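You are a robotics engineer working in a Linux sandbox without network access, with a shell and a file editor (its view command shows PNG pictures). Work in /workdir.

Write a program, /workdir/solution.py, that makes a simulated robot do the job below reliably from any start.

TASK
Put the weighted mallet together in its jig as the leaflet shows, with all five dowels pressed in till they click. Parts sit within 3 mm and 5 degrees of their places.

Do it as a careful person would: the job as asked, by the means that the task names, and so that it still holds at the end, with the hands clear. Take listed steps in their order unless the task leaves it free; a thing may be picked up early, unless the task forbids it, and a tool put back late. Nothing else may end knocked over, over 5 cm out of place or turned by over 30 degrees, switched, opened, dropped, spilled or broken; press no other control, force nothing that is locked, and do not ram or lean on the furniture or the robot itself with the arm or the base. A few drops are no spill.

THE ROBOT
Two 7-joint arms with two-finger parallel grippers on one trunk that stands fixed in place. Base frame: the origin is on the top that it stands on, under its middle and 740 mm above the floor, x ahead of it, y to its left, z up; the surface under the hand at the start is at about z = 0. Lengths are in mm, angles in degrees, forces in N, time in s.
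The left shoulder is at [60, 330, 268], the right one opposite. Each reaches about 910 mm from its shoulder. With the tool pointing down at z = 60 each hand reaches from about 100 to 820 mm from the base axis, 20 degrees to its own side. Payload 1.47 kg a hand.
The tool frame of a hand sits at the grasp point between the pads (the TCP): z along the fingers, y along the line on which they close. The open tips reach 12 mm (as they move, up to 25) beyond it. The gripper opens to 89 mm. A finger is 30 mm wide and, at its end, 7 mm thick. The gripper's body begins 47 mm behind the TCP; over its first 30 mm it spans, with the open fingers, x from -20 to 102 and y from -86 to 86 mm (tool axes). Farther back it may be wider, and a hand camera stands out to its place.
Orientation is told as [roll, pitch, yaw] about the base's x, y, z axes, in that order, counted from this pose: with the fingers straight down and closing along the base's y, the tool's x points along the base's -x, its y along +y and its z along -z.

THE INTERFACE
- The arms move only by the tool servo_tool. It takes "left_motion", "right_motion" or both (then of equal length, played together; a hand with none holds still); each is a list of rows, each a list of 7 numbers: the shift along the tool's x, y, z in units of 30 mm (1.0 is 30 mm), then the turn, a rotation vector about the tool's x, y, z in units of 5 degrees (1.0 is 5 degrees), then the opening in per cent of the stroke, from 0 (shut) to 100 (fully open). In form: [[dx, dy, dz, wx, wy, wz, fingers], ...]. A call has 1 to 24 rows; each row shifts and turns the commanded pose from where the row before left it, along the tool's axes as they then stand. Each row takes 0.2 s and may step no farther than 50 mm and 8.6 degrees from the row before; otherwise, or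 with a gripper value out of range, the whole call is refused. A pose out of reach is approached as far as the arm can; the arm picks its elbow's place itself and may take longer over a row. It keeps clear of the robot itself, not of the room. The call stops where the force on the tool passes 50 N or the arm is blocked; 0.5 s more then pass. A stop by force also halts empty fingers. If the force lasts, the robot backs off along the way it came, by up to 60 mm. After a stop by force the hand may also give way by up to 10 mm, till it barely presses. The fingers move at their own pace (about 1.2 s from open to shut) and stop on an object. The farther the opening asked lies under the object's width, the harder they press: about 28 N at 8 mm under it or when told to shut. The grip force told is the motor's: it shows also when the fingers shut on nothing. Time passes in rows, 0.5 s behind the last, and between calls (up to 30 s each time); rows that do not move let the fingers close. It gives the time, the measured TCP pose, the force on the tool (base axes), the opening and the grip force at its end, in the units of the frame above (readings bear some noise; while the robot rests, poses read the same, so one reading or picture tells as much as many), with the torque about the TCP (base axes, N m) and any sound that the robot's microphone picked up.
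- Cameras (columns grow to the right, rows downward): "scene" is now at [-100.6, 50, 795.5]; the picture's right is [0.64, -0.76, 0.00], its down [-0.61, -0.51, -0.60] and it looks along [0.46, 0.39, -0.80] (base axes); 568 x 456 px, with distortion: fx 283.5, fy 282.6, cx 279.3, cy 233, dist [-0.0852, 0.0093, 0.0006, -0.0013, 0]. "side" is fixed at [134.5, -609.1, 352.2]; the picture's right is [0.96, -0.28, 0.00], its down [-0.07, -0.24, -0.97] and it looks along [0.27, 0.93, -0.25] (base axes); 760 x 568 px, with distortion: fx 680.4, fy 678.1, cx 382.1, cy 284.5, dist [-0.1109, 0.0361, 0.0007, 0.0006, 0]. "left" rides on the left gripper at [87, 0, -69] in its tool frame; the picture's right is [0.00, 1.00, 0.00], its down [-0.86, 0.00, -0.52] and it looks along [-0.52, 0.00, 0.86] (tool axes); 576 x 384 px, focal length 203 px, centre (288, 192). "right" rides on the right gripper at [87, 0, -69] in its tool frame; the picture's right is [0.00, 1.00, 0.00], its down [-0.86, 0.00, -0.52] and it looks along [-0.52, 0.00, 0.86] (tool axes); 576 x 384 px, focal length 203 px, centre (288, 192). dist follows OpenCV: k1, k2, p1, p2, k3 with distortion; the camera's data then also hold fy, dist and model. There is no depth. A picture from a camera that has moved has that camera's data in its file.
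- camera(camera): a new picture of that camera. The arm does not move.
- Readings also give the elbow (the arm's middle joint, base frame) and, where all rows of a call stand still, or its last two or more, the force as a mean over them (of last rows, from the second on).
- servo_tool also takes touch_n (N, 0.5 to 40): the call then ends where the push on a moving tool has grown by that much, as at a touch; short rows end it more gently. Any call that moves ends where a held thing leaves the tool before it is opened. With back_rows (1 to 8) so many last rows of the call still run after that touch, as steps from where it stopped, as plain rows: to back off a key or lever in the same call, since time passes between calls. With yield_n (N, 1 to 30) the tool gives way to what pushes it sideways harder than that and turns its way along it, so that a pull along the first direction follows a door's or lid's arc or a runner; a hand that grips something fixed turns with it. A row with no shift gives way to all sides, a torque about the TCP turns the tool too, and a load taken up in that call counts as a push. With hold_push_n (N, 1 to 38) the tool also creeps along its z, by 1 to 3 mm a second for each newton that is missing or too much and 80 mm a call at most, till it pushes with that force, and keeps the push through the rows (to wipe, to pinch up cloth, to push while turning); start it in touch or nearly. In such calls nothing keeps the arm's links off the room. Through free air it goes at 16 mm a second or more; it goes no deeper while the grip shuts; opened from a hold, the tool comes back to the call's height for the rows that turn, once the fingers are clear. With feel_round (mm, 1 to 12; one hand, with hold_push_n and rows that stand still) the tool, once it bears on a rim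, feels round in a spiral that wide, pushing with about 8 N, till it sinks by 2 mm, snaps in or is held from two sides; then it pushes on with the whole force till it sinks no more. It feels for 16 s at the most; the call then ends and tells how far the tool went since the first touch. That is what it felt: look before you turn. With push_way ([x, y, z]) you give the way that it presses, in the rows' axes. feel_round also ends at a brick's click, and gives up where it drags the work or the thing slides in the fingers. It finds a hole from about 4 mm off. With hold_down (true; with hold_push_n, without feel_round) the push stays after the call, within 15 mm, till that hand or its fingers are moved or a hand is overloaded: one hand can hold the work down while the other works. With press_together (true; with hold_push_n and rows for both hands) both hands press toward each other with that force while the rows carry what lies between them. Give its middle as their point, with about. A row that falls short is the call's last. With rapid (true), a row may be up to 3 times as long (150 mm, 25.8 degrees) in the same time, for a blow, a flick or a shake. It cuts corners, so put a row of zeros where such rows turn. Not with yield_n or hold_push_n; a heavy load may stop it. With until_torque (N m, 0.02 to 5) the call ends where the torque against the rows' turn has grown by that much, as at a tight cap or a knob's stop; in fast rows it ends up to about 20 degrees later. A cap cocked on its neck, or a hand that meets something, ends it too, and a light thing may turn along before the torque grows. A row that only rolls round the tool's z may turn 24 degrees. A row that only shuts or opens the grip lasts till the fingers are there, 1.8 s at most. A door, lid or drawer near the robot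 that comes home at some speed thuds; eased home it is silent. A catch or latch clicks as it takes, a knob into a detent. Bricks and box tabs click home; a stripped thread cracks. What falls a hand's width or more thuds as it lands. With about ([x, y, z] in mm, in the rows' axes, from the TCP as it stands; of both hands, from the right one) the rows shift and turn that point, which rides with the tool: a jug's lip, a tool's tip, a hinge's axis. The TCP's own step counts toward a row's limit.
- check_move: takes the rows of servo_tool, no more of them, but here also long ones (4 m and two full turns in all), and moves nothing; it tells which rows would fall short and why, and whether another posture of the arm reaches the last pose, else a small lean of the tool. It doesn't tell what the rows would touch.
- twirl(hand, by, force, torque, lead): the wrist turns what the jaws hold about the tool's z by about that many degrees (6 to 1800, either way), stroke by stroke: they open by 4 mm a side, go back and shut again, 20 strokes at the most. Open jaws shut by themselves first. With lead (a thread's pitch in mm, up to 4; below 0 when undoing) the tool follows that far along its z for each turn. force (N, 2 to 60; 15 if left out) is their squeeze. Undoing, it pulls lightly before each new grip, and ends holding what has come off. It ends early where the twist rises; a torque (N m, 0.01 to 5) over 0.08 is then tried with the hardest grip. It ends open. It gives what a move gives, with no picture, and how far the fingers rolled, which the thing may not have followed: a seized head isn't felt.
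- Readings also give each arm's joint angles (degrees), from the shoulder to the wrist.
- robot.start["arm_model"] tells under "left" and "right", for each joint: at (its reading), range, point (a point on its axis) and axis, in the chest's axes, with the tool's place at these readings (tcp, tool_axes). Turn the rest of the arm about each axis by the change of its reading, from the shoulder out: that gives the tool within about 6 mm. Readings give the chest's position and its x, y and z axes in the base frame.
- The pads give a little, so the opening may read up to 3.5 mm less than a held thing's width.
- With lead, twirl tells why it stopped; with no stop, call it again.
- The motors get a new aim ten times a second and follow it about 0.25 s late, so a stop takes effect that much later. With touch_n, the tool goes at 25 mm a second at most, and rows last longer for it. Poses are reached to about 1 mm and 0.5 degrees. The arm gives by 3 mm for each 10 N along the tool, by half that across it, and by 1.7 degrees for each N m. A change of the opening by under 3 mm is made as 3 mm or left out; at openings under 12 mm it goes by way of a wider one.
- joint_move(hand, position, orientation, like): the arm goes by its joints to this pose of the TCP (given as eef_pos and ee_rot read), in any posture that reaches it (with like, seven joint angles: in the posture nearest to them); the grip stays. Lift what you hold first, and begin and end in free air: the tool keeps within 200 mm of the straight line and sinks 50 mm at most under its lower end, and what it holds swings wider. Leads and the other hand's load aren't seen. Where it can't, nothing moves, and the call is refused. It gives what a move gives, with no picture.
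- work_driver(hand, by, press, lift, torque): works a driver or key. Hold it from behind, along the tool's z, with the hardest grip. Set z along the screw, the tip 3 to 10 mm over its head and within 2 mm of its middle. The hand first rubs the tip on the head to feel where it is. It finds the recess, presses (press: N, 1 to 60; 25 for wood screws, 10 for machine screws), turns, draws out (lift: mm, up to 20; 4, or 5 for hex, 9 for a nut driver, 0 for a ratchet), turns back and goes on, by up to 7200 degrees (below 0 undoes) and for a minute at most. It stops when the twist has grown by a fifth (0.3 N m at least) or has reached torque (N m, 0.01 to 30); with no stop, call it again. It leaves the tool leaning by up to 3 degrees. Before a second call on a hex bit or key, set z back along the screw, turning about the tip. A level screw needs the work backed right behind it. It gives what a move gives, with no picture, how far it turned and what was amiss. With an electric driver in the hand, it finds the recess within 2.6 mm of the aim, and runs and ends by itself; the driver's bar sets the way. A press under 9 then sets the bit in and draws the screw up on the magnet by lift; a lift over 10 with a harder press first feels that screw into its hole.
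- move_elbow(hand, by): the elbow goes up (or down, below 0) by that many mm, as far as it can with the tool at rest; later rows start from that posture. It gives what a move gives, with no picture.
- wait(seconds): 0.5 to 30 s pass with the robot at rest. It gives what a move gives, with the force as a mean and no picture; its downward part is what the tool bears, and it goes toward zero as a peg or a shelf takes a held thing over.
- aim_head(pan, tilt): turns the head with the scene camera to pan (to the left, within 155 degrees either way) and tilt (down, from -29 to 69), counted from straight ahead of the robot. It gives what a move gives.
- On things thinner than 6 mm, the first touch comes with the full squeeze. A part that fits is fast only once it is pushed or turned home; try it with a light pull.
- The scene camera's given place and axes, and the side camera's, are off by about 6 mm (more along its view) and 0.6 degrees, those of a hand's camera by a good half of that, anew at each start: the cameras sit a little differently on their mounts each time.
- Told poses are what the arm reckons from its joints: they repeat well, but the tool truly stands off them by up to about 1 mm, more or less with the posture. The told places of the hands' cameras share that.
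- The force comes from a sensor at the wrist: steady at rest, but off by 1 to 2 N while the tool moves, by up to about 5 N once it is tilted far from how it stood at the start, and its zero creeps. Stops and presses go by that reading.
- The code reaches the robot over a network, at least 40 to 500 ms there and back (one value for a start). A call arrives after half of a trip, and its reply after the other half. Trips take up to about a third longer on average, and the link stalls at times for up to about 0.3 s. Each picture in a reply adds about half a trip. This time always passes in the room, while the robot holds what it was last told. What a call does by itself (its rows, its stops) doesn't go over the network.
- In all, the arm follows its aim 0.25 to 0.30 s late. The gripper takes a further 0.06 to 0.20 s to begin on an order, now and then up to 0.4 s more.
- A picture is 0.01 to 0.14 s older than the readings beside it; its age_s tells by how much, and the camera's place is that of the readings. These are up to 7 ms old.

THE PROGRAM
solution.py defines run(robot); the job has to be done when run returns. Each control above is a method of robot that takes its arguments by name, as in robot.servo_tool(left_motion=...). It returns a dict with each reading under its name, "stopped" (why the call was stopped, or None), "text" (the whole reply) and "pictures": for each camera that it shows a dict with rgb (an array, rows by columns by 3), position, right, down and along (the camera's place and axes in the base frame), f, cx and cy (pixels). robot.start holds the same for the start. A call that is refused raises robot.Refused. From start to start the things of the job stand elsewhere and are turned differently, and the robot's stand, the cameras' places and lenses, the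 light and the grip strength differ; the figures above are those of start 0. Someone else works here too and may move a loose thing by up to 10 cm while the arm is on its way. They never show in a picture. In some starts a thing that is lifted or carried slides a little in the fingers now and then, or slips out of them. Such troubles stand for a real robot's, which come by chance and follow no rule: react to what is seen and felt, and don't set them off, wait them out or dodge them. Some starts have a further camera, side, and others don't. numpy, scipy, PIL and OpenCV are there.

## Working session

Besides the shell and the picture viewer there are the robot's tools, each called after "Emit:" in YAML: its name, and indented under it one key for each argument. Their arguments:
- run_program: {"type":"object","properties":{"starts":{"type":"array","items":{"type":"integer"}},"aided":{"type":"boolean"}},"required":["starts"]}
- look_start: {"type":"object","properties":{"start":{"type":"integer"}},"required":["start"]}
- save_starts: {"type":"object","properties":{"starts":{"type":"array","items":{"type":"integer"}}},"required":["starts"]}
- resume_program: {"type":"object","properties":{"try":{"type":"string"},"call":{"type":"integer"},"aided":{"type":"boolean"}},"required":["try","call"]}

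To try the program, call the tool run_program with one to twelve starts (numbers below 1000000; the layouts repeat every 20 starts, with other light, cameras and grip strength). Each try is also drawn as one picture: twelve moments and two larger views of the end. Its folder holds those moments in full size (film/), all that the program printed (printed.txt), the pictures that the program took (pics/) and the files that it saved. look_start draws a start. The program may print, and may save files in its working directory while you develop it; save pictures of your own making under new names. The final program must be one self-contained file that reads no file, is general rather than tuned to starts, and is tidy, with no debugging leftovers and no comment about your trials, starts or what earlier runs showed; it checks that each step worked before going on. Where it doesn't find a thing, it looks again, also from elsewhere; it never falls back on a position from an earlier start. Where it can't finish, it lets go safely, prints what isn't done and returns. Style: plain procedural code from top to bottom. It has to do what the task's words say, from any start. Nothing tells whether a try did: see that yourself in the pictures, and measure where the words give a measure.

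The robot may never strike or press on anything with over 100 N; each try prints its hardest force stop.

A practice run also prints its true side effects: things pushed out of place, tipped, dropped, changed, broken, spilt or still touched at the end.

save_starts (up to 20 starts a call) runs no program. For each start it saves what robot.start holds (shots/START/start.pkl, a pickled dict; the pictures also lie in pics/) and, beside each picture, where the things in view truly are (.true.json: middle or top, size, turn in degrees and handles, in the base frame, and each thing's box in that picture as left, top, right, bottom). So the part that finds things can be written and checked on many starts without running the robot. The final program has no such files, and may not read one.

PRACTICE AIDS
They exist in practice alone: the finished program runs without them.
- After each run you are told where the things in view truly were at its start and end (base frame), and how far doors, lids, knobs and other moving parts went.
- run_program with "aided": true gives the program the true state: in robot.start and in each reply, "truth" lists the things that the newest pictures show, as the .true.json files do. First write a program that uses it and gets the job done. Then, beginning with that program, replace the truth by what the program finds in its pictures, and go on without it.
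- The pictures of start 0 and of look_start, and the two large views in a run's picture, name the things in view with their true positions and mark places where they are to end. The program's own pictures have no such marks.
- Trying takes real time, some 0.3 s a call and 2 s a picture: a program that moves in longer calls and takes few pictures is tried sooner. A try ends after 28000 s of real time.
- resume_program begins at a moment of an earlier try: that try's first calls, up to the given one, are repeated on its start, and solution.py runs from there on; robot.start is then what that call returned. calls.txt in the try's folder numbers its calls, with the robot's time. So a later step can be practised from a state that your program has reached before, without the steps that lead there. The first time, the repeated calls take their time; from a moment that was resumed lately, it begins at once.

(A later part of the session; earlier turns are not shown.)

```bash
cd /workdir && wc -l src/* && cat src/p1*
```

```text
  393 src/p1.py
  474 src/p2.py
  265 src/p3.py
  509 src/p4.py
  108 src/tail.py
   31 src/x_drop.py
   40 src/x_flip.py
    1 src/x_loud.py
 1821 total
"""Puts the weighted mallet together in its jig.

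The left hand assembles; the right hand only fetches what the left cannot reach. Parts are
found and measured by fitting their edges in the pictures of the hand cameras.
Poses are 4x4 matrices in the base frame, lengths are in mm and angles in degrees.
"""
import itertools
import math

import cv2
import numpy as np
from scipy import fft, ndimage
from scipy.sparse.csgraph import dijkstra
from scipy.spatial import ConvexHull
from scipy.spatial.transform import Rotation

# ---------------------------------------------------------------- The kit and the room

DOWEL_HOLES = [(-19.5, 41), (-19.5, -41), (0, 0), (19.5, 41), (19.5, -41)]
RACK_HOLES = [(-72, 22), (-36, -22), (0, 22), (36, -22), (72, 22)]
CHEEK = dict(boxes=[(-29, 29, -65, 65, 0, 18)], holes=[(x, y, 5.2) for x, y in DOWEL_HOLES], period=180)

# A thing's frame lies in its underside and is turned as the thing sits in the jig.
# boxes: x0, x1, y0, y1, z0, z1; holes: x, y, radius, in the top of the first box;
# pocket: half its width and length, and its floor; period: the turn that leaves the thing the same;
# turns: how a fixture may stand; hold: the x at which it is best held; eased: how much its edges are taken off;
# hue: log(red / green) and log(green / blue) against the table's, and their spreads.
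KINDS = {
    'jig': dict(boxes=[(-225, 48, -85, 85, 0, 16), (-210, -185, -17.5, 17.5, 16, 26),
                       (-210, -185, 17.5, 40, 16, 32), (-210, -185, -40, -17.5, 16, 32)],
                holes=[(x, y, 3.7) for x in (-213, 39) for y in (-75, 75)], pocket=(30, 66, 8),
                turns=(-15, 15), hue=(0.14, 0.29, 0.08, 0.1)),
    'rack': dict(boxes=[(-88, 88, -36, 36, 0, 20)], holes=[(x, y, 5.5) for x, y in RACK_HOLES],
                 turns=(-15, 15), hue=(0.18, 0.29, 0.08, 0.1)),
    'marked cheek': dict(CHEEK, hue=(0.25, 0.18, 0.1, 0.08)),
    'red cheek': dict(CHEEK, hue=(0.66, 0.2, 0.18, 0.12)),
    'handle': dict(boxes=[(-35.5, 35.5, -16, 16, 0, 22), (-224, -35.5, -16, 16, 0, 22)], holes=[(0, 0, 5.5)],
                   bevels=[0, 5], period=360, hold=-88, hue=(0.11, 0.27, 0.08, 0.1)),
    'block': dict(boxes=[(-29, 29, -24, 24, 0, 22)], holes=[(-19.5, 0, 5.5), (0, 0, 10.5), (19.5, 0, 5.5)],
                  eased=0.3, period=180, hue=(0.11, 0.28, 0.08, 0.1)),
    'weight': dict(boxes=[(-10, 10, -10, 10, 0, 21)], radius=10, chamfer=1.5, holes=[(0, 0, 8.7)],
                   hue=(0.24, 1.03, 0.13, 0.35)),
    'dowel': dict(boxes=[(-5, 5, -5, 5, 0, 54)], radius=5, chamfer=1.5, hue=(0.24, 0.36, 0.09, 0.11)),
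    'leaflet': dict(boxes=[(-6, 150, -222, 222, 0, 336)]),
    'wall': dict(boxes=[(-1500, 1500, 0, 300, -100, 1500)]),
    'column': dict(boxes=[(-52, 52, -52, 52, 0, 200), (-64, 64, -64, 64, 0, 16)], radius=52),
    'trunk': dict(boxes=[(-45, 45, -45, 45, 0, 900)], radius=45),
    'link': dict(radius=95),
}
LEAFLET_LEAN = 36
LOOSE_PARTS = ['marked cheek', 'red cheek', 'handle', 'block', 'block', 'weight', 'weight']

# The leaflet's steps: the part, its x and y in the jig, and the heights of its underside
# when seated, where it first meets the work, and where the fingers let it go.
STEPS = ([('marked cheek', 0, 0, 8, 16, 12)]
         + [('dowel', x, y, 12, 26, 17) for x, y in DOWEL_HOLES]
         + [('handle', 0, 0, 26, 66, 26)]
         + [('block', 0, y, 26, 66, 26) for y in (41, -41)]
         + [('weight', 0, y, 26, 48, 40) for y in (41, -41)]
         + [('red cheek', 0, 0, 48, 66, 48)])

SHOULDERS = {'left': np.array([60.0, 330.0, 268.0]), 'right': np.array([60.0, -330.0, 268.0])}
OTHER = {'left': 'right', 'right': 'left'}
STROKE = 88.7
CARRY_HEIGHT = 82
CLUTTER_HEIGHT = 45
TRAVEL_ROOM = (25, 12, 45)
SURE = 0.3
CERTAIN = 0.45

robot_state = {}
things = []
chance = np.random.default_rng(0)


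class Trouble(Exception):
    """Something did not go as it should; the step can be tried again."""


class Refusal(Trouble):
    """A move cannot be made; nothing has gone wrong by it."""


# ---------------------------------------------------------------- Geometry

def shift(x=0.0, y=0.0, z=0.0):
    pose = np.eye(4)
    pose[:3, 3] = x, y, z
    return pose


def turn(x=0.0, y=0.0, z=0.0):
    """The pose that turns by this rotation vector."""
    pose = np.eye(4)
    pose[:3, :3] = cv2.Rodrigues(np.radians([x, y, z]))[0]
    return pose


def inverse(pose):
    back = np.eye(4)
    back[:3, :3] = pose[:3, :3].T
    back[:3, 3] = -pose[:3, 3] @ pose[:3, :3]
    return back


def carried(pose, points):
    return np.asarray(points, float) @ pose[:3, :3].T + pose[:3, 3]


def unit(vectors):
    return vectors / (np.linalg.norm(vectors, axis=-1, keepdims=True) + 1e-12)


def angle_between(a, b):
    return math.degrees(math.acos(np.clip(unit(np.asarray(a, float)) @ unit(np.asarray(b, float)), -1, 1)))


def turn_between(a, b):
    """The rotation vector from pose a to pose b, in the axes of a."""
    return Rotation.from_matrix(a[:3, :3].T @ b[:3, :3]).as_rotvec(degrees=True)


def tilt_of(pose):
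    return angle_between(pose[:3, 2], (0, 0, 1))


def heading_of(vector):
    return math.degrees(math.atan2(vector[1], vector[0]))


FINGERS_DOWN = turn(y=180)


def pointing_down(heading):
    """The fingers straight down, with the camera on the side of this heading."""
    return turn(z=heading + 180) @ FINGERS_DOWN


def box_corners(box):
    return np.array(list(itertools.product(box[0:2], box[2:4], box[4:6])), float)


def box_skin(box, spacing):
    """Points all over the faces of a box."""
    ticks = [np.linspace(a, b, max(2, math.ceil((b - a) / spacing) + 1)) for a, b in zip(box[0::2], box[1::2])]
    points = np.array(list(itertools.product(*ticks)))
    return points[(np.isclose(points, box[0::2]) | np.isclose(points, box[1::2])).any(1)]


def is_round(thing):
    return 'radius' in KINDS[thing['kind']]


def body_corners(kind):
    """The corners of each convex body of a kind."""
    spec = KINDS[kind]
    if 'radius' in spec:
        radius, chamfer, height = spec['radius'], spec['chamfer'], spec['boxes'][0][5]
        rings = [(radius - chamfer, 0), (radius, chamfer), (radius, height - chamfer), (radius - chamfer, height)]
        angles = np.radians(np.arange(0, 360, 18))
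        return [np.array([(r * math.cos(a), r * math.sin(a), z) for r, z in rings for a in angles])]
    bodies = []
    for box, bevel in itertools.zip_longest(spec['boxes'], spec.get('bevels', []), fillvalue=0):
        narrow = np.add(box, (0, 0, bevel, -bevel, 0, 0))
        low = np.add(box, (0, 0, 0, 0, bevel, -bevel))
        bodies.append(np.unique(np.vstack([box_corners(narrow), box_corners(low)]), axis=0))
    return bodies


def edge_samples(a, b, normal_a, normal_b):
    count = max(1, round(np.linalg.norm(b - a) / 5))
    return [np.r_[a + (b - a) * (i + 0.5) / count, unit(b - a), normal_a, normal_b] for i in range(count)]


def model_edges(kind):
    """Rows of points on a kind's edges: place, direction, and the normals of the two faces."""
    spec, rows = KINDS[kind], []
    for corners in body_corners(kind):
        hull = ConvexHull(corners)
        normals = hull.equations[:, :3]
        for i, neighbours in enumerate(hull.neighbors):
            for j in neighbours:
                if j > i and normals[i] @ normals[j] < 0.999:
                    ends = corners[np.intersect1d(hull.simplices[i], hull.simplices[j])]
                    rows += edge_samples(*ends - spec.get('eased', 0) * (normals[i] + normals[j]), normals[i], normals[j])
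    top, up, down = spec['boxes'][0][5], (0, 0, 1), (0, 0, -1)
    for x, y, radius in spec.get('holes', []):
        for a in np.linspace(0, 2 * np.pi, 12 if radius < 8 else 20, endpoint=False):
            c, s = math.cos(a), math.sin(a)
            rows.append(np.r_[x + radius * c, y + radius * s, top, -s, c, 0, up, down])
    if 'pocket' in spec:
        x, y, _ = spec['pocket']
        rim = np.array([(x, y, top), (-x, y, top), (-x, -y, top), (x, -y, top)], float)
        for a, b in zip(rim, np.roll(rim, 1, axis=0)):
            rows += edge_samples(a, b, up, down)
    return np.array(rows)


def prepare_models():
    for kind, spec in KINDS.items():
        if 'hue' in spec:
            spec['edges'] = model_edges(kind)
            spec['corners'] = np.vstack(body_corners(kind))
            spec['middle'] = (spec['corners'].min(0) + spec['corners'].max(0)) / 2
            spec['skin'] = np.vstack([box_skin(box, 10) for box in spec['boxes']])
            if 'radius' in spec:
                ring = [turn(z=a)[:2, 0] * spec['radius'] for a in range(0, 360, 45)]
                spec['skin'] = np.array([(x, y, z) for x, y in ring for z in np.linspace(0, spec['boxes'][0][5], 7)])


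def resting_pose(kind, stance):
    """The pose of a thing that is turned by stance and rests with its middle over the origin."""
    pose = stance @ shift(*-KINDS[kind]['middle'])
    return shift(z=-carried(pose, KINDS[kind]['corners'])[:, 2].min()) @ pose


def middle_of(thing):
    return carried(thing['pose'], KINDS[thing['kind']]['middle'])


def foot_of(thing):
    return carried(thing['pose'], KINDS[thing['kind']]['corners'])[:, 2].min()


def all_of(kind):
    return [thing for thing in things if thing['kind'] == kind]


def others_than(*left_out):
    return [thing for thing in things if all(thing is not out for out in left_out) and not thing.get('lost')]


def hollow_boxes(spec):
    """The boxes of a kind, with its pocket left free."""
    if 'pocket' not in spec:
        return spec['boxes']
    (x0, x1, y0, y1, z0, z1), (x, y, floor) = spec['boxes'][0], spec['pocket']
    return [(x0, -x, y0, y1, z0, z1), (x, x1, y0, y1, z0, z1), (x0, x1, y0, -y, z0, z1), (x0, x1, y, y1, z0, z1),
            (x0, x1, y0, y1, -20, floor)] + spec['boxes'][1:]


def solids_of(chosen):
    """The boxes of these things: frames that map points into them, half sizes, corner radii."""
    frames, halves, radii = [], [], []
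    for thing in chosen:
        spec = KINDS[thing['kind']]
        for box in thing.get('boxes') or hollow_boxes(spec):
            low, high = np.array(box[0::2], float), np.array(box[1::2], float)
            frames.append(inverse(thing['pose'] @ shift(*(low + high) / 2)))
            halves.append((high - low) / 2)
            radii.append(spec.get('radius', 0.0))
    return np.reshape(frames, (-1, 4, 4)), np.reshape(halves, (-1, 3)), np.array(radii, float)


def corner_distance(a, b):
    """How far a point is outside a square corner, from how far it is beyond each of its sides."""
    return np.sqrt(np.maximum(a, 0) ** 2 + np.maximum(b, 0) ** 2) + np.minimum(np.maximum(a, b), 0)


def solid_distances(points, solids):
    """For each solid, the distances of the points from it."""
    frames, halves, radii = solids
    x, y, z = (np.abs(frames[:, :3, :3] @ points.T + frames[:, :3, 3:]) - halves[..., None]).transpose(1, 0, 2)
    sideways = corner_distance(x + radii[:, None], y + radii[:, None]) - radii[:, None]
    return corner_distance(sideways, z)


def solids_near(solids, point, reach):
    near = solid_distances(np.array([point]), solids)[:, 0] < reach
    return tuple(part[near] for part in solids)


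def clearances(points, solids):
    """How far each point is from the nearest solid or the table."""
    return np.vstack([solid_distances(points, solids), points[:, 2]]).min(0)


# ---------------------------------------------------------------- The shape and reach of the arms

def fingertip(gap):
    """How far the tips stand beyond the TCP at this opening."""
    return -29.9 + math.sqrt(55 ** 2 - ((gap - 17) / 2) ** 2)


def finger_boxes(gap, grow=0.0):
    """Pads, knuckles and links of both fingers, widened outward by grow."""
    tip, boxes = fingertip(gap), []
    for thickness, start, end in ((7.5, 0, 16), (13, 16, 37), (22, 37, 52), (42, 52, 110)):
        inner, outer = gap / 2, gap / 2 + thickness + grow
        for y0, y1 in ((inner, outer), (-outer, -inner)):
            boxes.append((-15 - grow, 15 + grow, y0, y1, tip - end, tip - start))
    return boxes


def hand_points(gap, grow=0.0):
    """Points all over the gripper and its camera, in the tool frame."""
    known, key = robot_state['hand points'], (round(gap), grow)
    if key not in known:
        body = [(-24, 24, -56, 56, -80, -47), (-39, 39, -56, 56, -180, -80), (39, 103, -25, 25, -115, -59)]
        fingers = finger_boxes(gap, grow)
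        known[key] = np.vstack([box_skin(box, 6) for box in fingers[:4]]
                               + [box_skin(box, 12) for box in fingers[4:6]]
                               + [box_skin(box, 22) for box in fingers[6:] + body])
    return known[key]


def forward(hand, joints):
    """The tool's pose at these joint angles, and a point and the axis of each joint."""
    model = robot_state['model'][hand]
    rotation, offset, points, axes = np.eye(3), np.array([0, 0, SHOULDERS[hand][2]]), [], []
    for point, axis, change in zip(model['point'], model['axis'], np.radians(joints - model['at'])):
        points.append(rotation @ point + offset)
        axes.append(rotation @ axis)
        rotation = rotation @ cv2.Rodrigues(axis * change)[0]
        offset = points[-1] - rotation @ point
    tool = shift(*(rotation @ model['tcp'] + offset))
    tool[:3, :3] = rotation @ model['tool_axes'].T
    return tool, np.array(points), np.array(axes)


def solve_joints(hand, tool, seed):
    """Joint angles near the seed that give this pose with the seed's third joint, or None."""
    joints, free = np.array(seed, float), [0, 1, 3, 4, 5, 6]
    for _ in range(30):
        now, points, axes = forward(hand, joints)
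        error = np.r_[(tool[:3, 3] - now[:3, 3]) / 300, cv2.Rodrigues(tool[:3, :3] @ now[:3, :3].T)[0][:, 0]]
        if np.abs(error).max() < 3e-4:
            joints = (joints + 180) % 360 - 180
            return joints if within_limits(hand, joints) else None
        jacobian = np.vstack([np.cross(axes, now[:3, 3] - points).T / 300, axes.T])[:, free]
        step = jacobian.T @ np.linalg.solve(jacobian @ jacobian.T + 1e-4 * np.eye(6), error)
        joints[free] += np.degrees(step) * min(1, 0.5 / np.abs(step).max())
    return None


def within_limits(hand, joints):
    """Whether the joints are in their ranges, with the upper arm well away from the trunk."""
    low, high = robot_state['model'][hand]['range'].T
    return np.all((joints > low + 2.5) & (joints < high - 2.5)) and abs(joints[0]) < 130 and joints[1] > -74


def arm_balls(hand, joints):
    """The tool's pose, and the centres and radii of balls that cover the arm from the shoulder on."""
    tool, points, axes = forward(hand, joints)
    shoulder, elbow, wrist = points[1] - 68 * axes[1], points[3] + 75 * axes[3], points[5]
    centres = [points[1], shoulder, *np.linspace(shoulder, points[2], 4)[1:], points[3],
               *np.linspace(elbow, wrist, 5), wrist - 60 * axes[5], points[6], points[6] + 60 * tool[:3, 2]]
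    return tool, np.array(centres), np.array([58] * 5 + [55] * 3 + [48] * 4 + [45] * 2)


def arm_bodies(hand, joints):
    """An arm as things for the other arm to keep clear of, with the wide berth that the robot asks for."""
    tool, centres, radii = arm_balls(hand, joints)
    links = [dict(kind='link', pose=shift(*centre), boxes=[(-r - 52, r + 52, -r - 52, r + 52, -r - 25, r + 25)])
             for centre, r in zip(centres, radii)]
    return links + [dict(kind='wall', pose=tool, boxes=[(-40, 103, -88, 88, -180, 25)])]


def arm_clearance(hand, joints, solids):
    """How far the arm is from the solids, and its wrist from its own shoulder."""
    _, centres, radii = arm_balls(hand, joints)
    own = np.linalg.norm(centres[:3, None] - centres[None, -4:], axis=2) - radii[:3, None] - radii[None, -4:]
    return min((clearances(centres[2:-1], solids) - radii[2:-1]).min(), own.min() + 15)


def side_of(joints):
    """Whether the wrist is upright (0) or turned over to one side (1 or -1). A held thing bars a change of that."""
    return int(np.sign(joints[4])) if abs(joints[4]) > 90 else 0


def keeps_side(joints, wrist):
    return 98 < wrist * joints[4] < 168 if wrist else abs(joints[4]) < 82


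def posture_for(hand, tools, solids, wrist):
    """Joint angles for the last of these poses, in a posture that reaches all of them safely; or None."""
    reach = max(np.linalg.norm(carried(tool, (0, 0, -247)) - SHOULDERS[hand]) for tool in tools)
    if reach > 700:
        return None
    side = -1 if hand == 'left' else 1
    bearing = heading_of(carried(tools[0], (0, 0, -247)) - SHOULDERS[hand])
    roll = side * (bearing - heading_of(tools[0][:3, 1]) - 90)
    for swivel in (25, -25, 0, 40, -40, 55, -55, 75, -75) if wrist else (0, 20, -20, 40, -40, 60, -60, 80, -80):
        joints = np.array([side * bearing - swivel, -10, swivel, 135, 0, 50, roll], float)
        if wrist:
            joints += (0, -10, 0, 20, 180, -90, 180)
        for tool in tools:
            joints = solve_joints(hand, tool, joints)
            if joints is None or not keeps_side(joints, wrist) or arm_clearance(hand, joints, solids) < 25:
                break
        else:
            return joints
    return None
```

```bash
cd /workdir && cat src/p2*
```

```text
# ---------------------------------------------------------------- Moving

def reading(hand, name):
    return np.array(robot_state['reading'][f'{hand}_{name}'], float)


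def joints_of(hand):
    return reading(hand, 'joint angles')


def gap_of(hand):
    return float(reading(hand, 'finger_gap'))


def tool_of(hand):
    tool = shift(*reading(hand, 'eef_pos'))
    tool[:3, :3] = Rotation.from_euler('xyz', reading(hand, 'ee_rot'), degrees=True).as_matrix()
    return tool @ FINGERS_DOWN


def load_of(hand):
    """What this hand holds: the thing, its pose in the tool frame and its width; or None."""
    return robot_state['load'].get(hand)


def call(control, **arguments):
    """Uses a control and keeps its readings; a held thing moves along, and its loss is a Trouble."""
    robot = robot_state['robot']
    try:
        reply = getattr(robot, control)(**arguments)
    except robot.Refused as refusal:
        raise Refusal(f'{control} was refused: {refusal}') from None
    robot_state['reading'] = reply
    robot_state['clicks'] += any(sound in str(reply.get('heard')) for sound in ('snap', 'click'))
    stopped = reply['stopped'] or ''
    for hand, load in list(robot_state['load'].items()):
        thing = load['thing']
        thing['pose'] = tool_of(hand) @ load['grip']
        if 'left the tool' in stopped or abs(gap_of(hand) - load['width']) > 4:
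            del robot_state['load'][hand]
            thing['lost'] = True
            robot_state['aim'][hand] = tool_of(hand)
            raise Trouble(f"the {thing['kind']} slipped out of the fingers")
    return stopped


def glide(hand, target, stride=20.0, **options):
    """Moves the tool along a straight line; says whether it was stopped on the way."""
    start = robot_state['aim'][hand]
    way, rotation = target[:3, 3] - start[:3, 3], turn_between(start, target)
    count = max(1, math.ceil(np.linalg.norm(way) / stride), math.ceil(np.linalg.norm(rotation) / 5))
    rows = [[*(way @ (start @ turn(*rotation * i / count))[:3, :3] / count / 30), *(rotation / count / 5),
             robot_state['opening'][hand]] for i in range(count)]
    robot_state['aim'][hand] = target
    for first in range(0, count, 24):
        stopped = call('servo_tool', **{f'{hand}_motion': np.array(rows[first:first + 24]).tolist()}, **options)
        if stopped:
            aim = tool_of(hand)
            if "row's line" in stopped:
                share = (aim[:3, 3] - start[:3, 3]) @ way / (way @ way + 1e-9)
                aim = shift(*way * share) @ start @ turn(*rotation * np.clip(share, 0, 1))
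            robot_state['aim'][hand] = aim
            return True
    return False


def set_gap(hand, gap):
    robot_state['opening'][hand] = float(np.clip(100 * gap / STROKE, 0, 100))
    glide(hand, robot_state['aim'][hand])


def outline_of(hand):
    """Points on the hand and on what it holds, in the tool frame."""
    points, load = hand_points(gap_of(hand)), load_of(hand)
    return np.vstack([points, carried(load['grip'], KINDS[load['thing']['kind']]['skin'])]) if load else points


def surroundings(hand):
    """The solids of all that is not held, and of the other arm."""
    held = [load['thing'] for load in robot_state['load'].values()]
    return solids_of(others_than(*held) + arm_bodies(OTHER[hand], joints_of(OTHER[hand])))


def parking_for(hand):
    """A pose and a posture that are out of the other arm's way."""
    side = 1 if hand == 'left' else -1
    for x, y in ((320, 420), (340, 330), (330, 260)):
        target = shift(x, side * y, 320) @ turn(z=-35 * side) @ FINGERS_DOWN
        posture = posture_for(hand, [target], solids_of(others_than()), 0)
        if posture is not None:
            return target, posture
    return tool_of(hand), joints_of(hand)


def obstacles_for(hand, part):
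    """The solids of all but this part, and of the other arm once it is parked."""
    return solids_of(others_than(part) + arm_bodies(OTHER[hand], parking_for(OTHER[hand])[1]))


def raised(tool, outline, height=CARRY_HEIGHT):
    """This pose, lifted till the lowest point of the outline is at least at that height."""
    return shift(z=max(0.0, height - carried(tool, outline)[:, 2].min())) @ tool


def rise(hand, height=CARRY_HEIGHT):
    aim = robot_state['aim'][hand]
    target = raised(aim, outline_of(hand), height)
    if target[2, 3] > aim[2, 3] + 2 and glide(hand, target):
        raise Trouble('the hand was stopped on its way up')


def room_left(hand, joints, outline, solids, backdrop):
    """Clearances on the way: of the arm, of the hand with its load, and of either from the wall and the leaflets."""
    tool, centres, radii = arm_balls(hand, joints)
    points = carried(tool, outline)
    free = min(clearances(points, solids_near(solids, tool[:3, 3], 330)).min(), points[:, 2].min() - CLUTTER_HEIGHT)
    wide = min(clearances(points, backdrop).min(), (clearances(centres[4:], backdrop) - radii[4:]).min())
    return np.array([arm_clearance(hand, joints, solids), free, wide])


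def route(hand, goal):
    """Joint angles to pass through, so that the arm gets to the goal clear of everything."""
    start, outline, solids = joints_of(hand), outline_of(hand), surroundings(hand)
    backdrop = solids_of(all_of('wall') + all_of('leaflet'))
    ends = [(joints, room_left(hand, joints, outline, solids, backdrop) - 3) for joints in (start, goal)]

    def free(joints):
        near_ends = [room + np.array([0, 0, 0.6]) * np.abs(joints - end)[:6].max() for end, room in ends]
        return (room_left(hand, joints, outline, solids, backdrop) >= np.min([TRAVEL_ROOM, *near_ends], axis=0)).all()

    def clear(a, b):
        shares = np.linspace(0, 1, int(np.abs(b - a).max() / 2.5) + 3)[1:-1]
        return all(free(a + (b - a) * share) for share in chance.permutation(shares))

    if clear(start, goal):
        return [goal]
    nodes = [start, goal]
    for spread in np.linspace(0.1, 1.5, 400):
        node = start + (goal - start) * chance.uniform(-0.1, 1.1) + chance.normal(0, spread, 7) * (25, 20, 25, 20, 20, 20, 0)
        if load_of(hand) and not keeps_side(node, side_of(start)):
            continue
        if (within_limits(hand, node) and forward(hand, node)[0][2, 2] < -0.4
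                and (room_left(hand, node, outline, solids, backdrop) >= np.add(TRAVEL_ROOM, 4)).all()):
            nodes.append(node)
    nodes = np.array(nodes)
    lengths = np.linalg.norm((nodes[:, None] - nodes[None]) * (1, 1.5, 1, 1, 0.6, 0.6, 0.3), axis=2) + 25
    checked = set()
    for _ in range(600):
        before = dijkstra(lengths, indices=1, return_predecessors=True)[1]
        if before[0] < 0:
            break
        path = [0]
        while path[-1] != 1:
            path.append(before[path[-1]])
        for a, b in zip(path, path[1:]):
            if (a, b) not in checked and not clear(nodes[a], nodes[b]):
                lengths[a, b] = lengths[b, a] = np.inf
                break
            checked.add((a, b))
        else:
            return list(nodes[path[1:]])
    raise Refusal('there is no free way for the arm')


def swing(hand, joints, tool):
    """Moves by the joints, in pieces so short that the robot makes no detours of its own."""
    start = joints_of(hand)
    count = math.ceil(np.abs((joints - start) / (50, 35, 50, 35, 60, 40, 120)).max() + 1e-6)
    for like in np.linspace(start, joints, count + 1)[1:]:
        pose = tool if np.allclose(like, joints) else forward(hand, like)[0]
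        angles = Rotation.from_matrix((pose @ FINGERS_DOWN)[:3, :3]).as_euler('xyz', degrees=True)
        stopped = call('joint_move', hand=hand, position=pose[:3, 3].tolist(), orientation=angles.tolist(),
                       like=like.tolist())
        robot_state['aim'][hand] = tool_of(hand) if stopped else pose
        if stopped:
            raise Trouble(f'the arm was stopped on its way: {stopped}')


def travel(hand, target, posture):
    """Takes the tool to a pose in free air."""
    if posture is None:
        raise Refusal('a place is out of reach')
    rise(hand)
    for joints in route(hand, posture)[:-1]:
        swing(hand, joints, forward(hand, joints)[0])
    swing(hand, posture, target)


def park(hand):
    target, posture = parking_for(hand)
    if np.linalg.norm(tool_of(hand)[:3, 3] - target[:3, 3]) > 5:
        travel(hand, target, posture)


def push_down(hand, lowest, force, at_rest):
    """Pushes straight down until a click, that height of the TCP or that force over the one at rest.

    Under load the arm also gives way sideways, which would tilt and wedge the work, so
    the aim is led against that, step by step.
    """
    line, clicks = tool_of(hand), robot_state['clicks']
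    for _ in range(25):
        aim, now, push = robot_state['aim'][hand], tool_of(hand)[:3, 3], reading(hand, 'contact_force') - at_rest
        if now[2] <= lowest or push[2] > force or robot_state['clicks'] > clicks:
            break
        lead = (aim[:3, 3] - now + 0.12 * push)[:2] * (1 + 3 / max(push[2], 6))
        if glide(hand, shift(*line[:2, 3] + np.clip(lead, -9, 9) - aim[:2, 3], -1.5) @ aim):
            break
    glide(hand, shift(z=tool_of(hand)[2, 3] - line[2, 3]) @ line)


# ---------------------------------------------------------------- Seeing

NOMINAL_MOUNT = shift(86.7, 0, -69.5) @ turn(y=-31.14) @ turn(z=90)


def hues_of(rgb):
    """log(red / green), log(green / blue) and the log of the brightness at each pixel."""
    logs = np.log(cv2.GaussianBlur(rgb, (0, 0), 1.0) + 6)
    return np.dstack([logs[..., 0] - logs[..., 1], logs[..., 1] - logs[..., 2], logs.mean(2)])


def grey_of(hues):
    """The hue that this camera gives the grey table."""
    pixels = hues[:220].reshape(-1, 3)
    pixels = pixels[pixels[:, 2] > np.percentile(pixels[:, 2], 15), :2]
    grey = np.array([0.04, 0.0])
    for reach in (0.2, 0.12, 0.07, 0.05):
        near = np.linalg.norm(pixels - grey, axis=1) < reach
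        grey = np.median(pixels[near], axis=0) if near.any() else grey
    return np.r_[grey, 0].astype(np.float32)


def view_from(hand, picture):
    rgb = np.asarray(picture['rgb'], np.float32)
    hues = hues_of(rgb)
    red, green, blue = cv2.split(cv2.GaussianBlur(rgb, (0, 0), 1.0))
    shades = np.dstack([cv2.GaussianBlur(rgb.mean(2), (0, 0), 0.65), 1.3 * (red - green), 1.3 * (green - blue)])
    grey = robot_state['grey'].setdefault(hand, grey_of(hues))
    return dict(hand=hand, tool=tool_of(hand), gap=gap_of(hand), shades=shades, hues=hues - grey,
                focal=picture['f'], centre=np.array([picture['cx'], picture['cy']]) - 0.5)


def look(hand):
    call('wait', seconds=0.5)
    return view_from(hand, robot_state['robot'].camera(camera=hand)['pictures'][hand])


def camera_of(view):
    return view['tool'] @ robot_state['mount'][view['hand']]


def project(view, points):
    """The pixels of these points, and their depths."""
    local = carried(inverse(camera_of(view)), points)
    depth = np.maximum(local[..., 2], 1.0)
    return local[..., :2] / depth[..., None] * view['focal'] + view['centre'], depth


def sample(image, pixels, interpolation=cv2.INTER_LINEAR):
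    pixels = np.clip(pixels, -10, 1000).astype(np.float32)
    return cv2.remap(image, pixels[..., 0], pixels[..., 1], interpolation, borderMode=cv2.BORDER_REPLICATE)


def open_pixels(view):
    """1 where the picture shows neither its own border nor the gripper, else 0."""
    mask = np.zeros(view['shades'].shape[:2], np.float32)
    mask[4:-4, 4:-4] = 1
    for box in finger_boxes(view['gap']) + [(-40, 24, -56, 56, -75, -47)]:
        corners = box_corners(box)
        corners[:, 2] = np.maximum(corners[:, 2], -75)
        pixels = project(view, carried(view['tool'], corners))[0]
        cv2.fillConvexPoly(mask, cv2.convexHull(np.round(pixels).astype(np.int32)), 0)
    return mask


def in_sight(view, points, blockers):
    """Which of the points are in the picture and hidden neither by the gripper nor by these solids."""
    if not len(points):
        return np.zeros(0, bool)
    frames, halves, _ = blockers
    eye = camera_of(view)[:3, 3]
    starts = (points + 2.5 * unit(eye - points)) @ frames[:, :3, :3].transpose(0, 2, 1) + frames[:, None, :3, 3]
    ways = (frames[:, :3, :3] @ eye + frames[:, :3, 3])[:, None] - starts
    ways = np.where(np.abs(ways) < 1e-9, 1e-9, ways)
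    a, b = (halves[:, None] - starts) / ways, (-halves[:, None] - starts) / ways
    hidden = (np.maximum(np.minimum(a, b).max(2), 0) < np.minimum(np.maximum(a, b).min(2), 1)).any(0)
    pixels, depth = project(view, points)
    return ~hidden & (depth > 30) & (sample(open_pixels(view), pixels[None])[0] > 0.99)


def edges_facing(kind, pose, eye):
    """The places and directions of the edges that show from this point: outlines and sharp creases."""
    edges = KINDS[kind]['edges']
    toward = unit(carried(inverse(pose), eye) - edges[:, :3])
    a, b = (toward * edges[:, 6:9]).sum(1), (toward * edges[:, 9:12]).sum(1)
    sharp = (edges[:, 6:9] * edges[:, 9:12]).sum(1) < 0.3
    more, less = np.maximum(a, b), np.minimum(a, b)
    shown = np.where(sharp, (more > 0.12) & ((less < 0.02) | (less > 0.12)), (more > 1e-3) & (less <= 1e-3))
    return carried(pose, edges[shown, :3]), edges[shown, 3:6] @ pose[:3, :3].T


def trace_edges(thing, view, width, blockers):
    """Looks for the thing's edges up to width pixels from where they should be.

    Gives the points in sight, their normals in the picture, the offsets found and how clear they are.
    """
    points, directions = edges_facing(thing['kind'], thing['pose'], camera_of(view)[:3, 3])
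    seen = in_sight(view, points, blockers)
    if not seen.any():
        return np.zeros((0, 3)), np.zeros((0, 2)), np.zeros(0), np.zeros(0)
    points, directions = points[seen], directions[seen]
    pixels = project(view, points)[0]
    along = unit(project(view, points + 0.1 * directions)[0] - pixels)
    normals = along[:, ::-1] * (1, -1)
    steps = np.arange(-width - 1, width + 1.01, 0.5)
    lines = pixels[:, None] + steps[None, :, None] * normals[:, None]
    left, middle, right = (sample(view['shades'], lines + side * along[:, None], cv2.INTER_CUBIC) for side in (-1, 0, 1))
    mean = (left + middle + right) / 3
    across = np.linalg.norm(mean[:, 2:] - mean[:, :-2], axis=2)
    lengthwise = np.linalg.norm(right - left, axis=2)[:, 2:-2] / 2
    before, at, after, steps = across[:, :-2], across[:, 1:-1], across[:, 2:], steps[2:-2]
    clear = at ** 2 / (at ** 2 + 4 * lengthwise ** 2 + 9) * ((at >= before) & (at > after))
    rows, best = np.arange(len(points)), (clear * at ** 0.3 * np.exp(-0.5 * (steps / width) ** 2)).argmax(1)
    before, at, after = before[rows, best], at[rows, best], after[rows, best]
    offsets = steps[best] + np.clip(0.25 * (before - after) / np.minimum(before - 2 * at + after, -1e-6), -0.3, 0.3)
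    return points, normals, offsets, clear[rows, best]


def blockers_of(thing):
    return solids_near(solids_of(others_than(thing)), middle_of(thing), 300)


def fit(entries, views, widths=(6, 4, 2.5, 1.5, 1.5), mount=None, focus=None):
    """Moves things till their edges lie on those in the pictures.

    Each entry is a thing, the axes in which it may move, and how far it is likely to be off along and
    about them. With mount (six such figures) the camera's place on the hand is fitted too.
    With a focus, the edges near that point count most.
    """
    slack = np.concatenate([entry[2] for entry in entries] + [mount or (0,) * 6]) * np.tile(
        np.r_[1, 1, 1, np.radians([1, 1, 1])], len(entries) + 1)
    moved = np.zeros(len(slack))
    blockers = [blockers_of(entry[0]) for entry in entries]
    for width in widths:
        rows, offsets, weights = [], [], []
        for (number, (thing, axes, _)), view in itertools.product(enumerate(entries), views):
            points, normals, found, clear = trace_edges(thing, view, width, blockers[number])
            camera = camera_of(view)
            local = carried(inverse(camera), points)
            slope = np.c_[normals, -(normals * local[:, :2]).sum(1) / local[:, 2]] * view['focal'] / local[:, 2:]
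            in_world = slope @ camera[:3, :3].T
            block = np.zeros((len(points), len(slack)))
            block[:, 6 * number:6 * number + 6] = np.c_[in_world @ axes, np.cross(points - middle_of(thing), in_world) @ axes]
            block[:, -6:] = -np.c_[slope, np.cross(local, slope)]
            rows.append(block * slack)
            offsets.append(found)
            near = 1 / (1 + ((points - focus) ** 2).sum(1) / 60 ** 2) if focus is not None else 1
            weights.append(near * clear ** 2)
        rows, offsets, weights = np.vstack(rows), np.concatenate(offsets), np.concatenate(weights)
        step = np.zeros(len(slack))
        for scale in (1.0, 0.5, 0.3, 0.3):
            robust = 2 * weights / (1 + ((offsets - rows @ step) / (scale * width)) ** 2)
            step = np.linalg.solve(rows.T @ (rows * robust[:, None]) + np.eye(len(slack)), rows.T @ (robust * offsets) - moved)
        moved += step
        step = (step * slack).reshape(-1, 6)
        for (thing, axes, _), change in zip(entries, step):
            middle = middle_of(thing)
            thing['pose'] = (shift(*middle + axes @ change[:3]) @ turn(*np.degrees(axes @ change[3:]))
                             @ shift(*-middle) @ thing['pose'])
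        if mount:
            hand = views[0]['hand']
            robot_state['mount'][hand] = robot_state['mount'][hand] @ shift(*step[-1, :3]) @ turn(*np.degrees(step[-1, 3:]))


def flat(thing, reach, spin):
    """An entry for fit: the thing slides and turns on what it lies on."""
    still = is_round(thing) and abs(thing['pose'][2, 2]) > 0.9
    return thing, np.eye(3), (reach, reach, 0, 0, 0, 0 if still else spin)


def likeness(kind, hues):
    u, v, spread_u, spread_v = KINDS[kind]['hue']
    return np.exp(-0.5 * (((hues[..., 0] - u) / spread_u) ** 2 + ((hues[..., 1] - v) / spread_v) ** 2))


def with_known_edges(views):
    """The views, each with a mask of the edges that the known things account for."""
    marked = []
    for view in views:
        mask = np.zeros(view['shades'].shape[:2], np.uint8)
        for thing in others_than():
            if 'edges' in KINDS[thing['kind']]:
                points, directions = edges_facing(thing['kind'], thing['pose'], camera_of(view)[:3, 3])
                seen = in_sight(view, points, blockers_of(thing))
                ends = project(view, np.stack([points - 2.5 * directions, points + 2.5 * directions], 1)[seen])[0]
                cv2.polylines(mask, list(np.round(ends).astype(np.int32)), False, 1, 4)
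        marked.append(dict(view, known=mask.astype(np.float32)))
    return marked


def support(thing, views):
    """How well the pictures bear the thing out, by its edges and by its colour: each from 0 to 1."""
    blockers, middle = blockers_of(thing), middle_of(thing)
    edges, colours = np.array([0.0, 1e-9]), np.array([0.0, 1e-9])
    for view in views:
        weight = (200 / np.linalg.norm(camera_of(view)[:3, 3] - middle)) ** 3
        points, _, offsets, clear = trace_edges(thing, view, 2, blockers)
        if len(points):
            new = 1 - sample(view['known'], project(view, points)[0][None])[0] if 'known' in view else np.ones(len(points))
            edges += weight * np.array([(new * clear * np.exp(-0.5 * (offsets / 0.9) ** 2)).sum(), (0.4 + 0.6 * new).sum() + 3])
            inner = np.vstack([points + unit(middle - points) * depth for depth in (3, 6)])
            alike = likeness(thing['kind'], sample(view['hues'], project(view, inner)[0][None])[0])
            colours += weight * np.array([alike.sum(), len(alike)])
    return edges[0] / edges[1], colours[0] / colours[1]


def plan_view(views, plane, reach, pitch):
    """For each view: its shades and hues on a square of this plane, how much each cell counts and which are new."""
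    ticks = np.arange(-reach, reach + pitch, pitch)
    grid = np.dstack([*np.meshgrid(ticks, ticks, indexing='ij'), np.zeros((len(ticks),) * 2)])
    points = carried(plane, grid)
    for view in views:
        pixels, depth = project(view, points)
        toward = camera_of(view)[:3, 3] - points
        distance = np.linalg.norm(toward, axis=2)
        weight = (sample(open_pixels(view), pixels) > 0.99) * (depth > 30) * (
            200 * np.maximum(toward @ plane[:3, 2], 0) / distance ** 2) ** 2
        weight = cv2.erode(weight.astype(np.float32), np.ones((5, 5), np.uint8))
        new = 1 - sample(view['known'], pixels) if 'known' in view else 1
        yield sample(view['shades'], pixels), sample(view['hues'], pixels), weight, new


def best_matches(field, pattern, spins, pitch, gain, count):
    """Slides and turns a pattern (x, y, value) over a field; gives scores with poses in the field's plane."""
    size = len(field)
    padded = fft.next_fast_len(size + int(np.abs(pattern[0]).max() * 1.1 / pitch))
    spectrum = fft.fft2(field.astype(np.complex64), (padded, padded))
    best, best_spin = np.full(field.shape, -1.0, np.float32), np.zeros(field.shape)
    for spin in spins:
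        cells = np.round(pattern[0] @ turn(z=spin)[:2, :2].T / pitch).astype(int)
        kernel = np.zeros((padded, padded), np.complex64)
        twist = np.exp(2j * math.radians(spin)) if np.iscomplexobj(pattern[1]) else 1
        np.add.at(kernel, (cells[:, 0], cells[:, 1]), pattern[1] * twist / len(cells))
        score = fft.ifft2(spectrum * np.conj(fft.fft2(kernel)))[:size, :size].real * gain
        best_spin[score > best] = spin
        best = np.maximum(best, score)
    peaks = np.argwhere(best == ndimage.maximum_filter(best, int(12 / pitch) * 2 + 1))
    peaks = peaks[np.argsort(-best[peaks[:, 0], peaks[:, 1]])[:count]]
    return [(best[i, j], shift((i - size // 2) * pitch, (j - size // 2) * pitch) @ turn(z=best_spin[i, j])) for i, j in peaks]


def search(kind, views, ground, stance, reach, count=4):
    """Scores and poses at which a thing of this kind, turned by stance, may rest on the ground plane."""
    spec = KINDS[kind]
    resting = resting_pose(kind, stance)
    points, directions = edges_facing(kind, resting, (0, 0, 1e6))
    height, size = np.median(points[:, 2]), np.linalg.norm(points[:, :2], axis=1).max()
    pitch = 1.5 if size < 50 else 2.0
    reach = pitch * math.ceil((reach + size) / pitch)
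    edges, colour, total = 0, 0, 1e-6
    for shades, hues, weight, new in plan_view(views, ground @ shift(z=height), reach, pitch):
        slopes = (cv2.Sobel(shades, cv2.CV_32F, 0, 1) + 1j * cv2.Sobel(shades, cv2.CV_32F, 1, 0)) / 8
        edges = edges + weight * new * (slopes ** 2).sum(2) / ((np.abs(slopes) ** 2).sum(2) + 25)
        colour, total = colour + weight * likeness(kind, hues), total + weight
    gain = np.sqrt(cv2.GaussianBlur(colour / total, (0, 0), min(size, 35) / 2 / pitch))
    normals = (directions[:, 1] - 1j * directions[:, 0]) ** 2
    turns = spec.get('turns', (0, 1 if 'radius' in spec and tilt_of(stance) < 1 else 180))
    spins = np.arange(*turns, min(8, 200 / size))
    matches = best_matches(edges / total, (points[:, :2], normals), spins, pitch, gain, count)
    flips = (0, 180) if kind == 'handle' else (0, 45, 90, 135) if kind == 'weight' and len(spins) > 1 else (0,)
    return [(score, ground @ pose @ turn(z=flip) @ resting) for score, pose in matches for flip in flips if score > 0.12]
```

```bash
cd /workdir && cat src/p3*
```

```text
# ---------------------------------------------------------------- Finding things

def overlap(thing):
    """How deep the thing would stick in the table or in what else is known to be there; below 0 if it floats."""
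    points = carried(thing['pose'], KINDS[thing['kind']]['skin'])
    points = np.vstack([points, (points + middle_of(thing)) / 2, middle_of(thing)])
    return -clearances(points, blockers_of(thing)).min()


def plausibility(thing):
    """Nothing for a thing that would stick in another, and less than 1 for one that rests on nothing known."""
    depth = overlap(thing)
    return 0.0 if depth > (3.5 if is_round(thing) else 6) else 0.7 if depth < -3.5 else 1.0


def score_of(thing, views):
    edges, colour = support(thing, views)
    return edges * min(1.0, colour / 0.5)


def best_of(finds):
    return max([(0.0, None)] + finds, key=lambda find: find[0])


def lying_level(kind, guesses, views):
    """Scores and measured poses of a thing that rests on something level, from guesses at them."""
    finds = []
    for _, pose in guesses:
        thing = dict(kind=kind, pose=pose)
        if -4 < overlap(thing) < 9:
            fit([flat(thing, 5, 5)], views)
            finds.append((score_of(thing, views) * plausibility(thing), thing['pose']))
    return finds


def finds_on(kind, views, ground, reach):
    """Scores and poses at which a thing of this kind stands on the ground plane."""
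    return lying_level(kind, search(kind, views, ground, shift(), reach), views)


def straight_edges(views, plane, reach, length, spin, count):
    """Scores and poses of straight lines along the plane's y, beyond which it gets brighter along x."""
    steps, total = 0, 1e-6
    for _, hues, weight, _ in plan_view(views, plane, reach, 3.0):
        slope = cv2.Sobel(cv2.GaussianBlur(hues[..., 2], (0, 0), 1.0), cv2.CV_32F, 0, 1) / 8
        steps, total = steps + weight * np.tanh(slope / 0.03), total + weight
    along = np.arange(-length / 2 - 45, length / 2 + 46, 3.0)
    pattern = np.c_[0 * along, along], np.where(np.abs(along) <= length / 2, 1.0, -0.5)
    matches = best_matches(steps / total, pattern, np.arange(-spin, spin + 0.1, 1.0), 3.0, 1.0, count)
    return [(score, plane @ pose) for score, pose in matches if score > 0.35]


def jig_pose():
    return all_of('jig')[0]['pose']


def find_fixtures(views):
    """Finds the jig and the rack of dowels; says whether both were found."""
    for kind in ('jig', 'rack'):
        if not all_of(kind):
            score, pose = best_of(finds_on(kind, views, shift(400, 150), 400))
            if score < 0.22:
                return False
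            things.append(dict(kind=kind, pose=pose, fixed=True))
    return True


def find_room(views):
    """Finds the wall on the jig's left and the leaflets that lean behind it."""
    things[:] = others_than(*all_of('wall'), *all_of('leaflet'))
    for _, pose in straight_edges(views, jig_pose() @ shift(0, 450) @ turn(z=-90), 249, 400, 2, 1):
        things.append(dict(kind='wall', pose=shift(y=pose[1, 3])))
    for _, pose in straight_edges(views, jig_pose() @ shift(100, -250), 600, 420, 9, 20):
        apart = all(np.linalg.norm(pose[:3, 3] - other['pose'][:3, 3]) > 430 for other in all_of('leaflet'))
        if apart and 60 < carried(inverse(jig_pose()), pose[:3, 3])[0] < 200:
            things.append(dict(kind='leaflet', pose=pose @ turn(y=LEAFLET_LEAN)))


def look_at(hand, point, distance, heading):
    """Takes the open hand to where its camera sees this point, and looks. Gives a list of one view, or of none."""
    solids, outline = surroundings(hand), hand_points(STROKE)
    bearing = heading_of(np.subtract(point[:2], SHOULDERS[hand][:2]))
    options, refusals = itertools.product((0, -15, 15, -30, 30, -45), (0, 30, -30, 60, -60), (0, 50, 100)), 0
    for lean, swing, farther in sorted(options, key=lambda option: np.abs(option) @ (2, 1, 0.7)):
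        tool = (shift(*point) @ turn(z=bearing) @ turn(y=lean) @ shift(z=distance + farther)
                @ pointing_down(heading + swing - bearing))
        points = carried(tool, outline)
        if refusals < 3 and points[:, 2].min() > CARRY_HEIGHT and clearances(points, solids).min() > 25:
            posture = posture_for(hand, [tool], solids, 0)
            if posture is not None:
                try:
                    travel(hand, tool, posture)
                    return [look(hand)]
                except Refusal:
                    refusals += 1
    return []


def looks_round(hand, point, distance, headings=(70, 0, -70)):
    return [view for heading in headings for view in look_at(hand, point, distance, heading)]


def overview(twist=0.0, more=()):
    """Views of the table all round the jig."""
    places = [(-260, -240, 70), (-90, -260, 90), (70, -250, 100), (0, 230, 0), (-250, 200, 0), *more]
    return [view for x, y, heading in places
            for view in look_at('left', carried(jig_pose(), (x, y, 0)), 230, heading + twist)]


def calibrate(hand):
    """Measures where the camera sits on the hand, by the fixtures seen from three sides; gives the views."""
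    views = looks_round(hand, carried(jig_pose(), (-70, -60, 0)), 170, (90, 0, -90))
    if not views:
        raise Trouble('the jig cannot be looked at')
    reach = 5 if not robot_state['calibrated'] else 0
    entries = [flat(thing, reach, reach / 3) for thing in all_of('jig') + all_of('rack')]
    for widths in ((12, 9, 6, 4), (4, 2.5, 1.5, 1.5)):
        fit(entries, views, widths, mount=(3, 3, 4, 0.4, 0.4, 0.4))
    robot_state['calibrated'].add(hand)
    return views


def register(view, focus):
    """Corrects the view's tool pose by what it shows of the fixtures and the work round this point."""
    hand = view['hand']
    mount = robot_state['mount'][hand]
    entries = [flat(thing, 0, 0) for thing in others_than() if thing.get('fixed')]
    fit(entries, [view], (3, 2, 1.5), mount=(0.6, 0.6, 0.6, 0.1, 0.1, 0.1), focus=focus)
    view['tool'] = camera_of(view) @ inverse(mount)
    robot_state['mount'][hand] = mount
    return view


def survey():
    """Finds the fixtures, the room and the loose parts."""
    views = [view_from(hand, robot_state['robot'].start['pictures'][hand]) for hand in SHOULDERS]
    for way in ((-60, -40, 70), (-40, -60, 30), (0, 120, 0), None):
        if find_fixtures(views):
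            break
        if way is None:
            raise Trouble('the jig and the rack were not found')
        glide('left', shift(*way) @ robot_state['aim']['left'])
        views.append(look('left'))
    find_room(views)
    park('right')
    far_views, views = views, calibrate('left')
    things.extend(dict(kind='dowel', pose=all_of('rack')[0]['pose'] @ shift(x, y, 4)) for x, y in RACK_HOLES)
    views += overview()
    find_room(views + far_views[1:2])
    middle = jig_pose() @ shift(-90, -30)
    for kind in LOOSE_PARTS:
        score, pose = best_of(finds_on(kind, with_known_edges(views), middle, 430))
        things.append(dict(kind=kind, pose=pose if score > SURE else middle, lost=score <= SURE, unseen=score <= SURE))
        if score > SURE:
            robot_state['spots'].append(middle_of(things[-1]) * (1, 1, 0))
    robot_state['first views'] = with_known_edges(views)


def confirm(part, view):
    """Measures a part where it is thought to be, or finds it on the table close by; says whether it was seen."""
    x, y, _ = middle_of(part)
    part['lost'] = True
    again, views = dict(kind=part['kind'], pose=part['pose']), with_known_edges([view])
    fit([flat(again, 3, 3)], views)
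    finds = [(score_of(again, views) + 0.04, again['pose'])] + finds_on(part['kind'], views, shift(x, y), 130)
    score, pose = best_of(finds)
    if score > SURE:
        part.update(pose=pose, lost=False)
    return not part['lost']


def stances_of(kind):
    """The ways in which a part may lie on something level."""
    if 'radius' in KINDS[kind]:
        return [shift(), turn(y=90)]
    return [shift()] + {'block': [turn(x=90), turn(y=90)], 'handle': [turn(x=90)]}.get(kind, [turn(y=90)])


def dropped(kind, pose):
    """This pose, at the lowest height at which the part sticks in nothing."""
    thing = dict(kind=kind, pose=pose)
    thing['pose'] = shift(z=-foot_of(thing)) @ pose
    while overlap(thing) > 1 and foot_of(thing) < 80:
        thing['pose'] = shift(z=2) @ thing['pose']
    return thing['pose']


def leaning(kind, pose, views):
    """The score and pose of a part near this level pose that may lean in any way."""
    thing, finds = dict(kind=kind, pose=pose), []
    middle = middle_of(thing)
    views = sorted(views, key=lambda view: np.linalg.norm(camera_of(view)[:3, 3] - middle))[:4]
    frame = shift(*middle) @ turn(z=heading_of(min(pose[:3, :3].T, key=lambda axis: abs(axis[2]))))
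    leans = [(0, 0)] + [lean for angle in (14, -14, 30, -30) for lean in ((0, angle), (angle, 0))]
    for start in [pose] + [dropped(kind, frame @ turn(*lean) @ inverse(frame) @ pose) for lean in leans]:
        thing['pose'] = start
        axes, spin = (start[:3, :3], 0) if is_round(thing) else (np.eye(3), 10)
        for widths in ((10, 7, 5, 3), (3, 2, 1.5)):
            fit([(thing, axes, (6, 6, 6, 10, 10, spin))], views, widths)
        finds.append((score_of(thing, views) * plausibility(thing) - 0.06, thing['pose']))
    return max(finds, key=lambda find: find[0])


def seated(kind, site, views):
    """The score and pose of a part as it may sit in its place, all the way down or not."""
    finds = []
    for height in np.arange(0, site['entry'] + 4, 4):
        thing = dict(kind=kind, pose=pose_at(site, height))
        fit([(thing, np.eye(3), (0.6, 0.6, 1.5, 0.4, 0.4, 0 if is_round(thing) else 0.6))], views, (3, 2, 1.5, 1.5))
        finds.append((score_of(thing, views) - 0.03 * (height > 0), thing['pose']))
    return max(finds, key=lambda find: find[0])


def apart(kind, finds, count):
    """The best few of these finds that lie in different places."""
    kept, middle = [], KINDS[kind]['middle']
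    for score, pose in sorted(finds, key=lambda find: -find[0]):
        if all(np.linalg.norm((carried(pose, middle) - carried(other, middle))[:2]) > 15 for _, other in kept):
            kept.append((score, pose))
    return kept[:count]


def credit(part, score, pose):
    """What is left of a find's score if it looks like what was there all along, or has failed before."""
    found = dict(kind=part['kind'], pose=pose)
    if not part.get('unseen'):
        score -= max(0.0, score_of(found, robot_state['first views']) - 0.08)
    return score * 0.6 ** sum(np.linalg.norm(middle_of(found) - place) < 15 for place in part['doubted'])


def finds_anyhow(part, views, centre, reach, sites):
    """The likeliest scores and poses of a part within reach of the centre: in a site, level on something, or leaning."""
    kind, marked, tops = part['kind'], with_known_edges(views), {0}
    for thing in others_than():
        if 'hue' in KINDS[thing['kind']] and solid_distances(np.array([centre]), solids_of([thing])).min() < reach + 70:
            tops.add(round(carried(thing['pose'], (0, 0, KINDS[thing['kind']]['boxes'][0][5]))[2] / 2) * 2)
    finds = [seated(kind, site, views if kind == 'weight' else marked) for site in sites
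             if np.linalg.norm(site['frame'][:2, 3] - centre[:2]) < reach + 20]
    for stance in stances_of(kind):
        guesses = [guess for top in tops for guess in search(kind, marked, shift(*centre[:2], top), stance, reach, 6)]
        finds += lying_level(kind, guesses, marked) + [leaning(kind, pose, marked) for _, pose in apart(kind, guesses, 2)]
    return apart(kind, [(credit(part, score, pose), pose) for score, pose in apart(kind, finds, 8)], 2)


def seek(part, sites):
    """Finds a part that is not where it was thought to be, however it has come to lie."""
    centre, finds = middle_of(part) * (1, 1, 0), []
    views = looks_round('left', centre, 150) or [look('left')]
    for reach in (150, 430, 430):
        if reach > 150:
            centre = carried(jig_pose(), (-90, -30, 0))
            views += overview(chance.uniform(-70, 20), [(-40, 0, 0), (-280, -30, 0)])
        for score, pose in finds_anyhow(part, views, centre, reach, sites):
            if score > SURE / 2 and best_of(finds)[0] < CERTAIN:
                middle = carried(pose, KINDS[part['kind']]['middle'])
                close = looks_round('left', middle, 115)
                views += close
                finds += finds_anyhow(part, close or views, middle, 24, sites)
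        score, pose = best_of(finds)
        if score > (CERTAIN if reach == 150 else SURE):
            part.update(pose=pose, lost=False, unseen=False)
            return
    raise Trouble(f"the {part['kind']} was not found")
```

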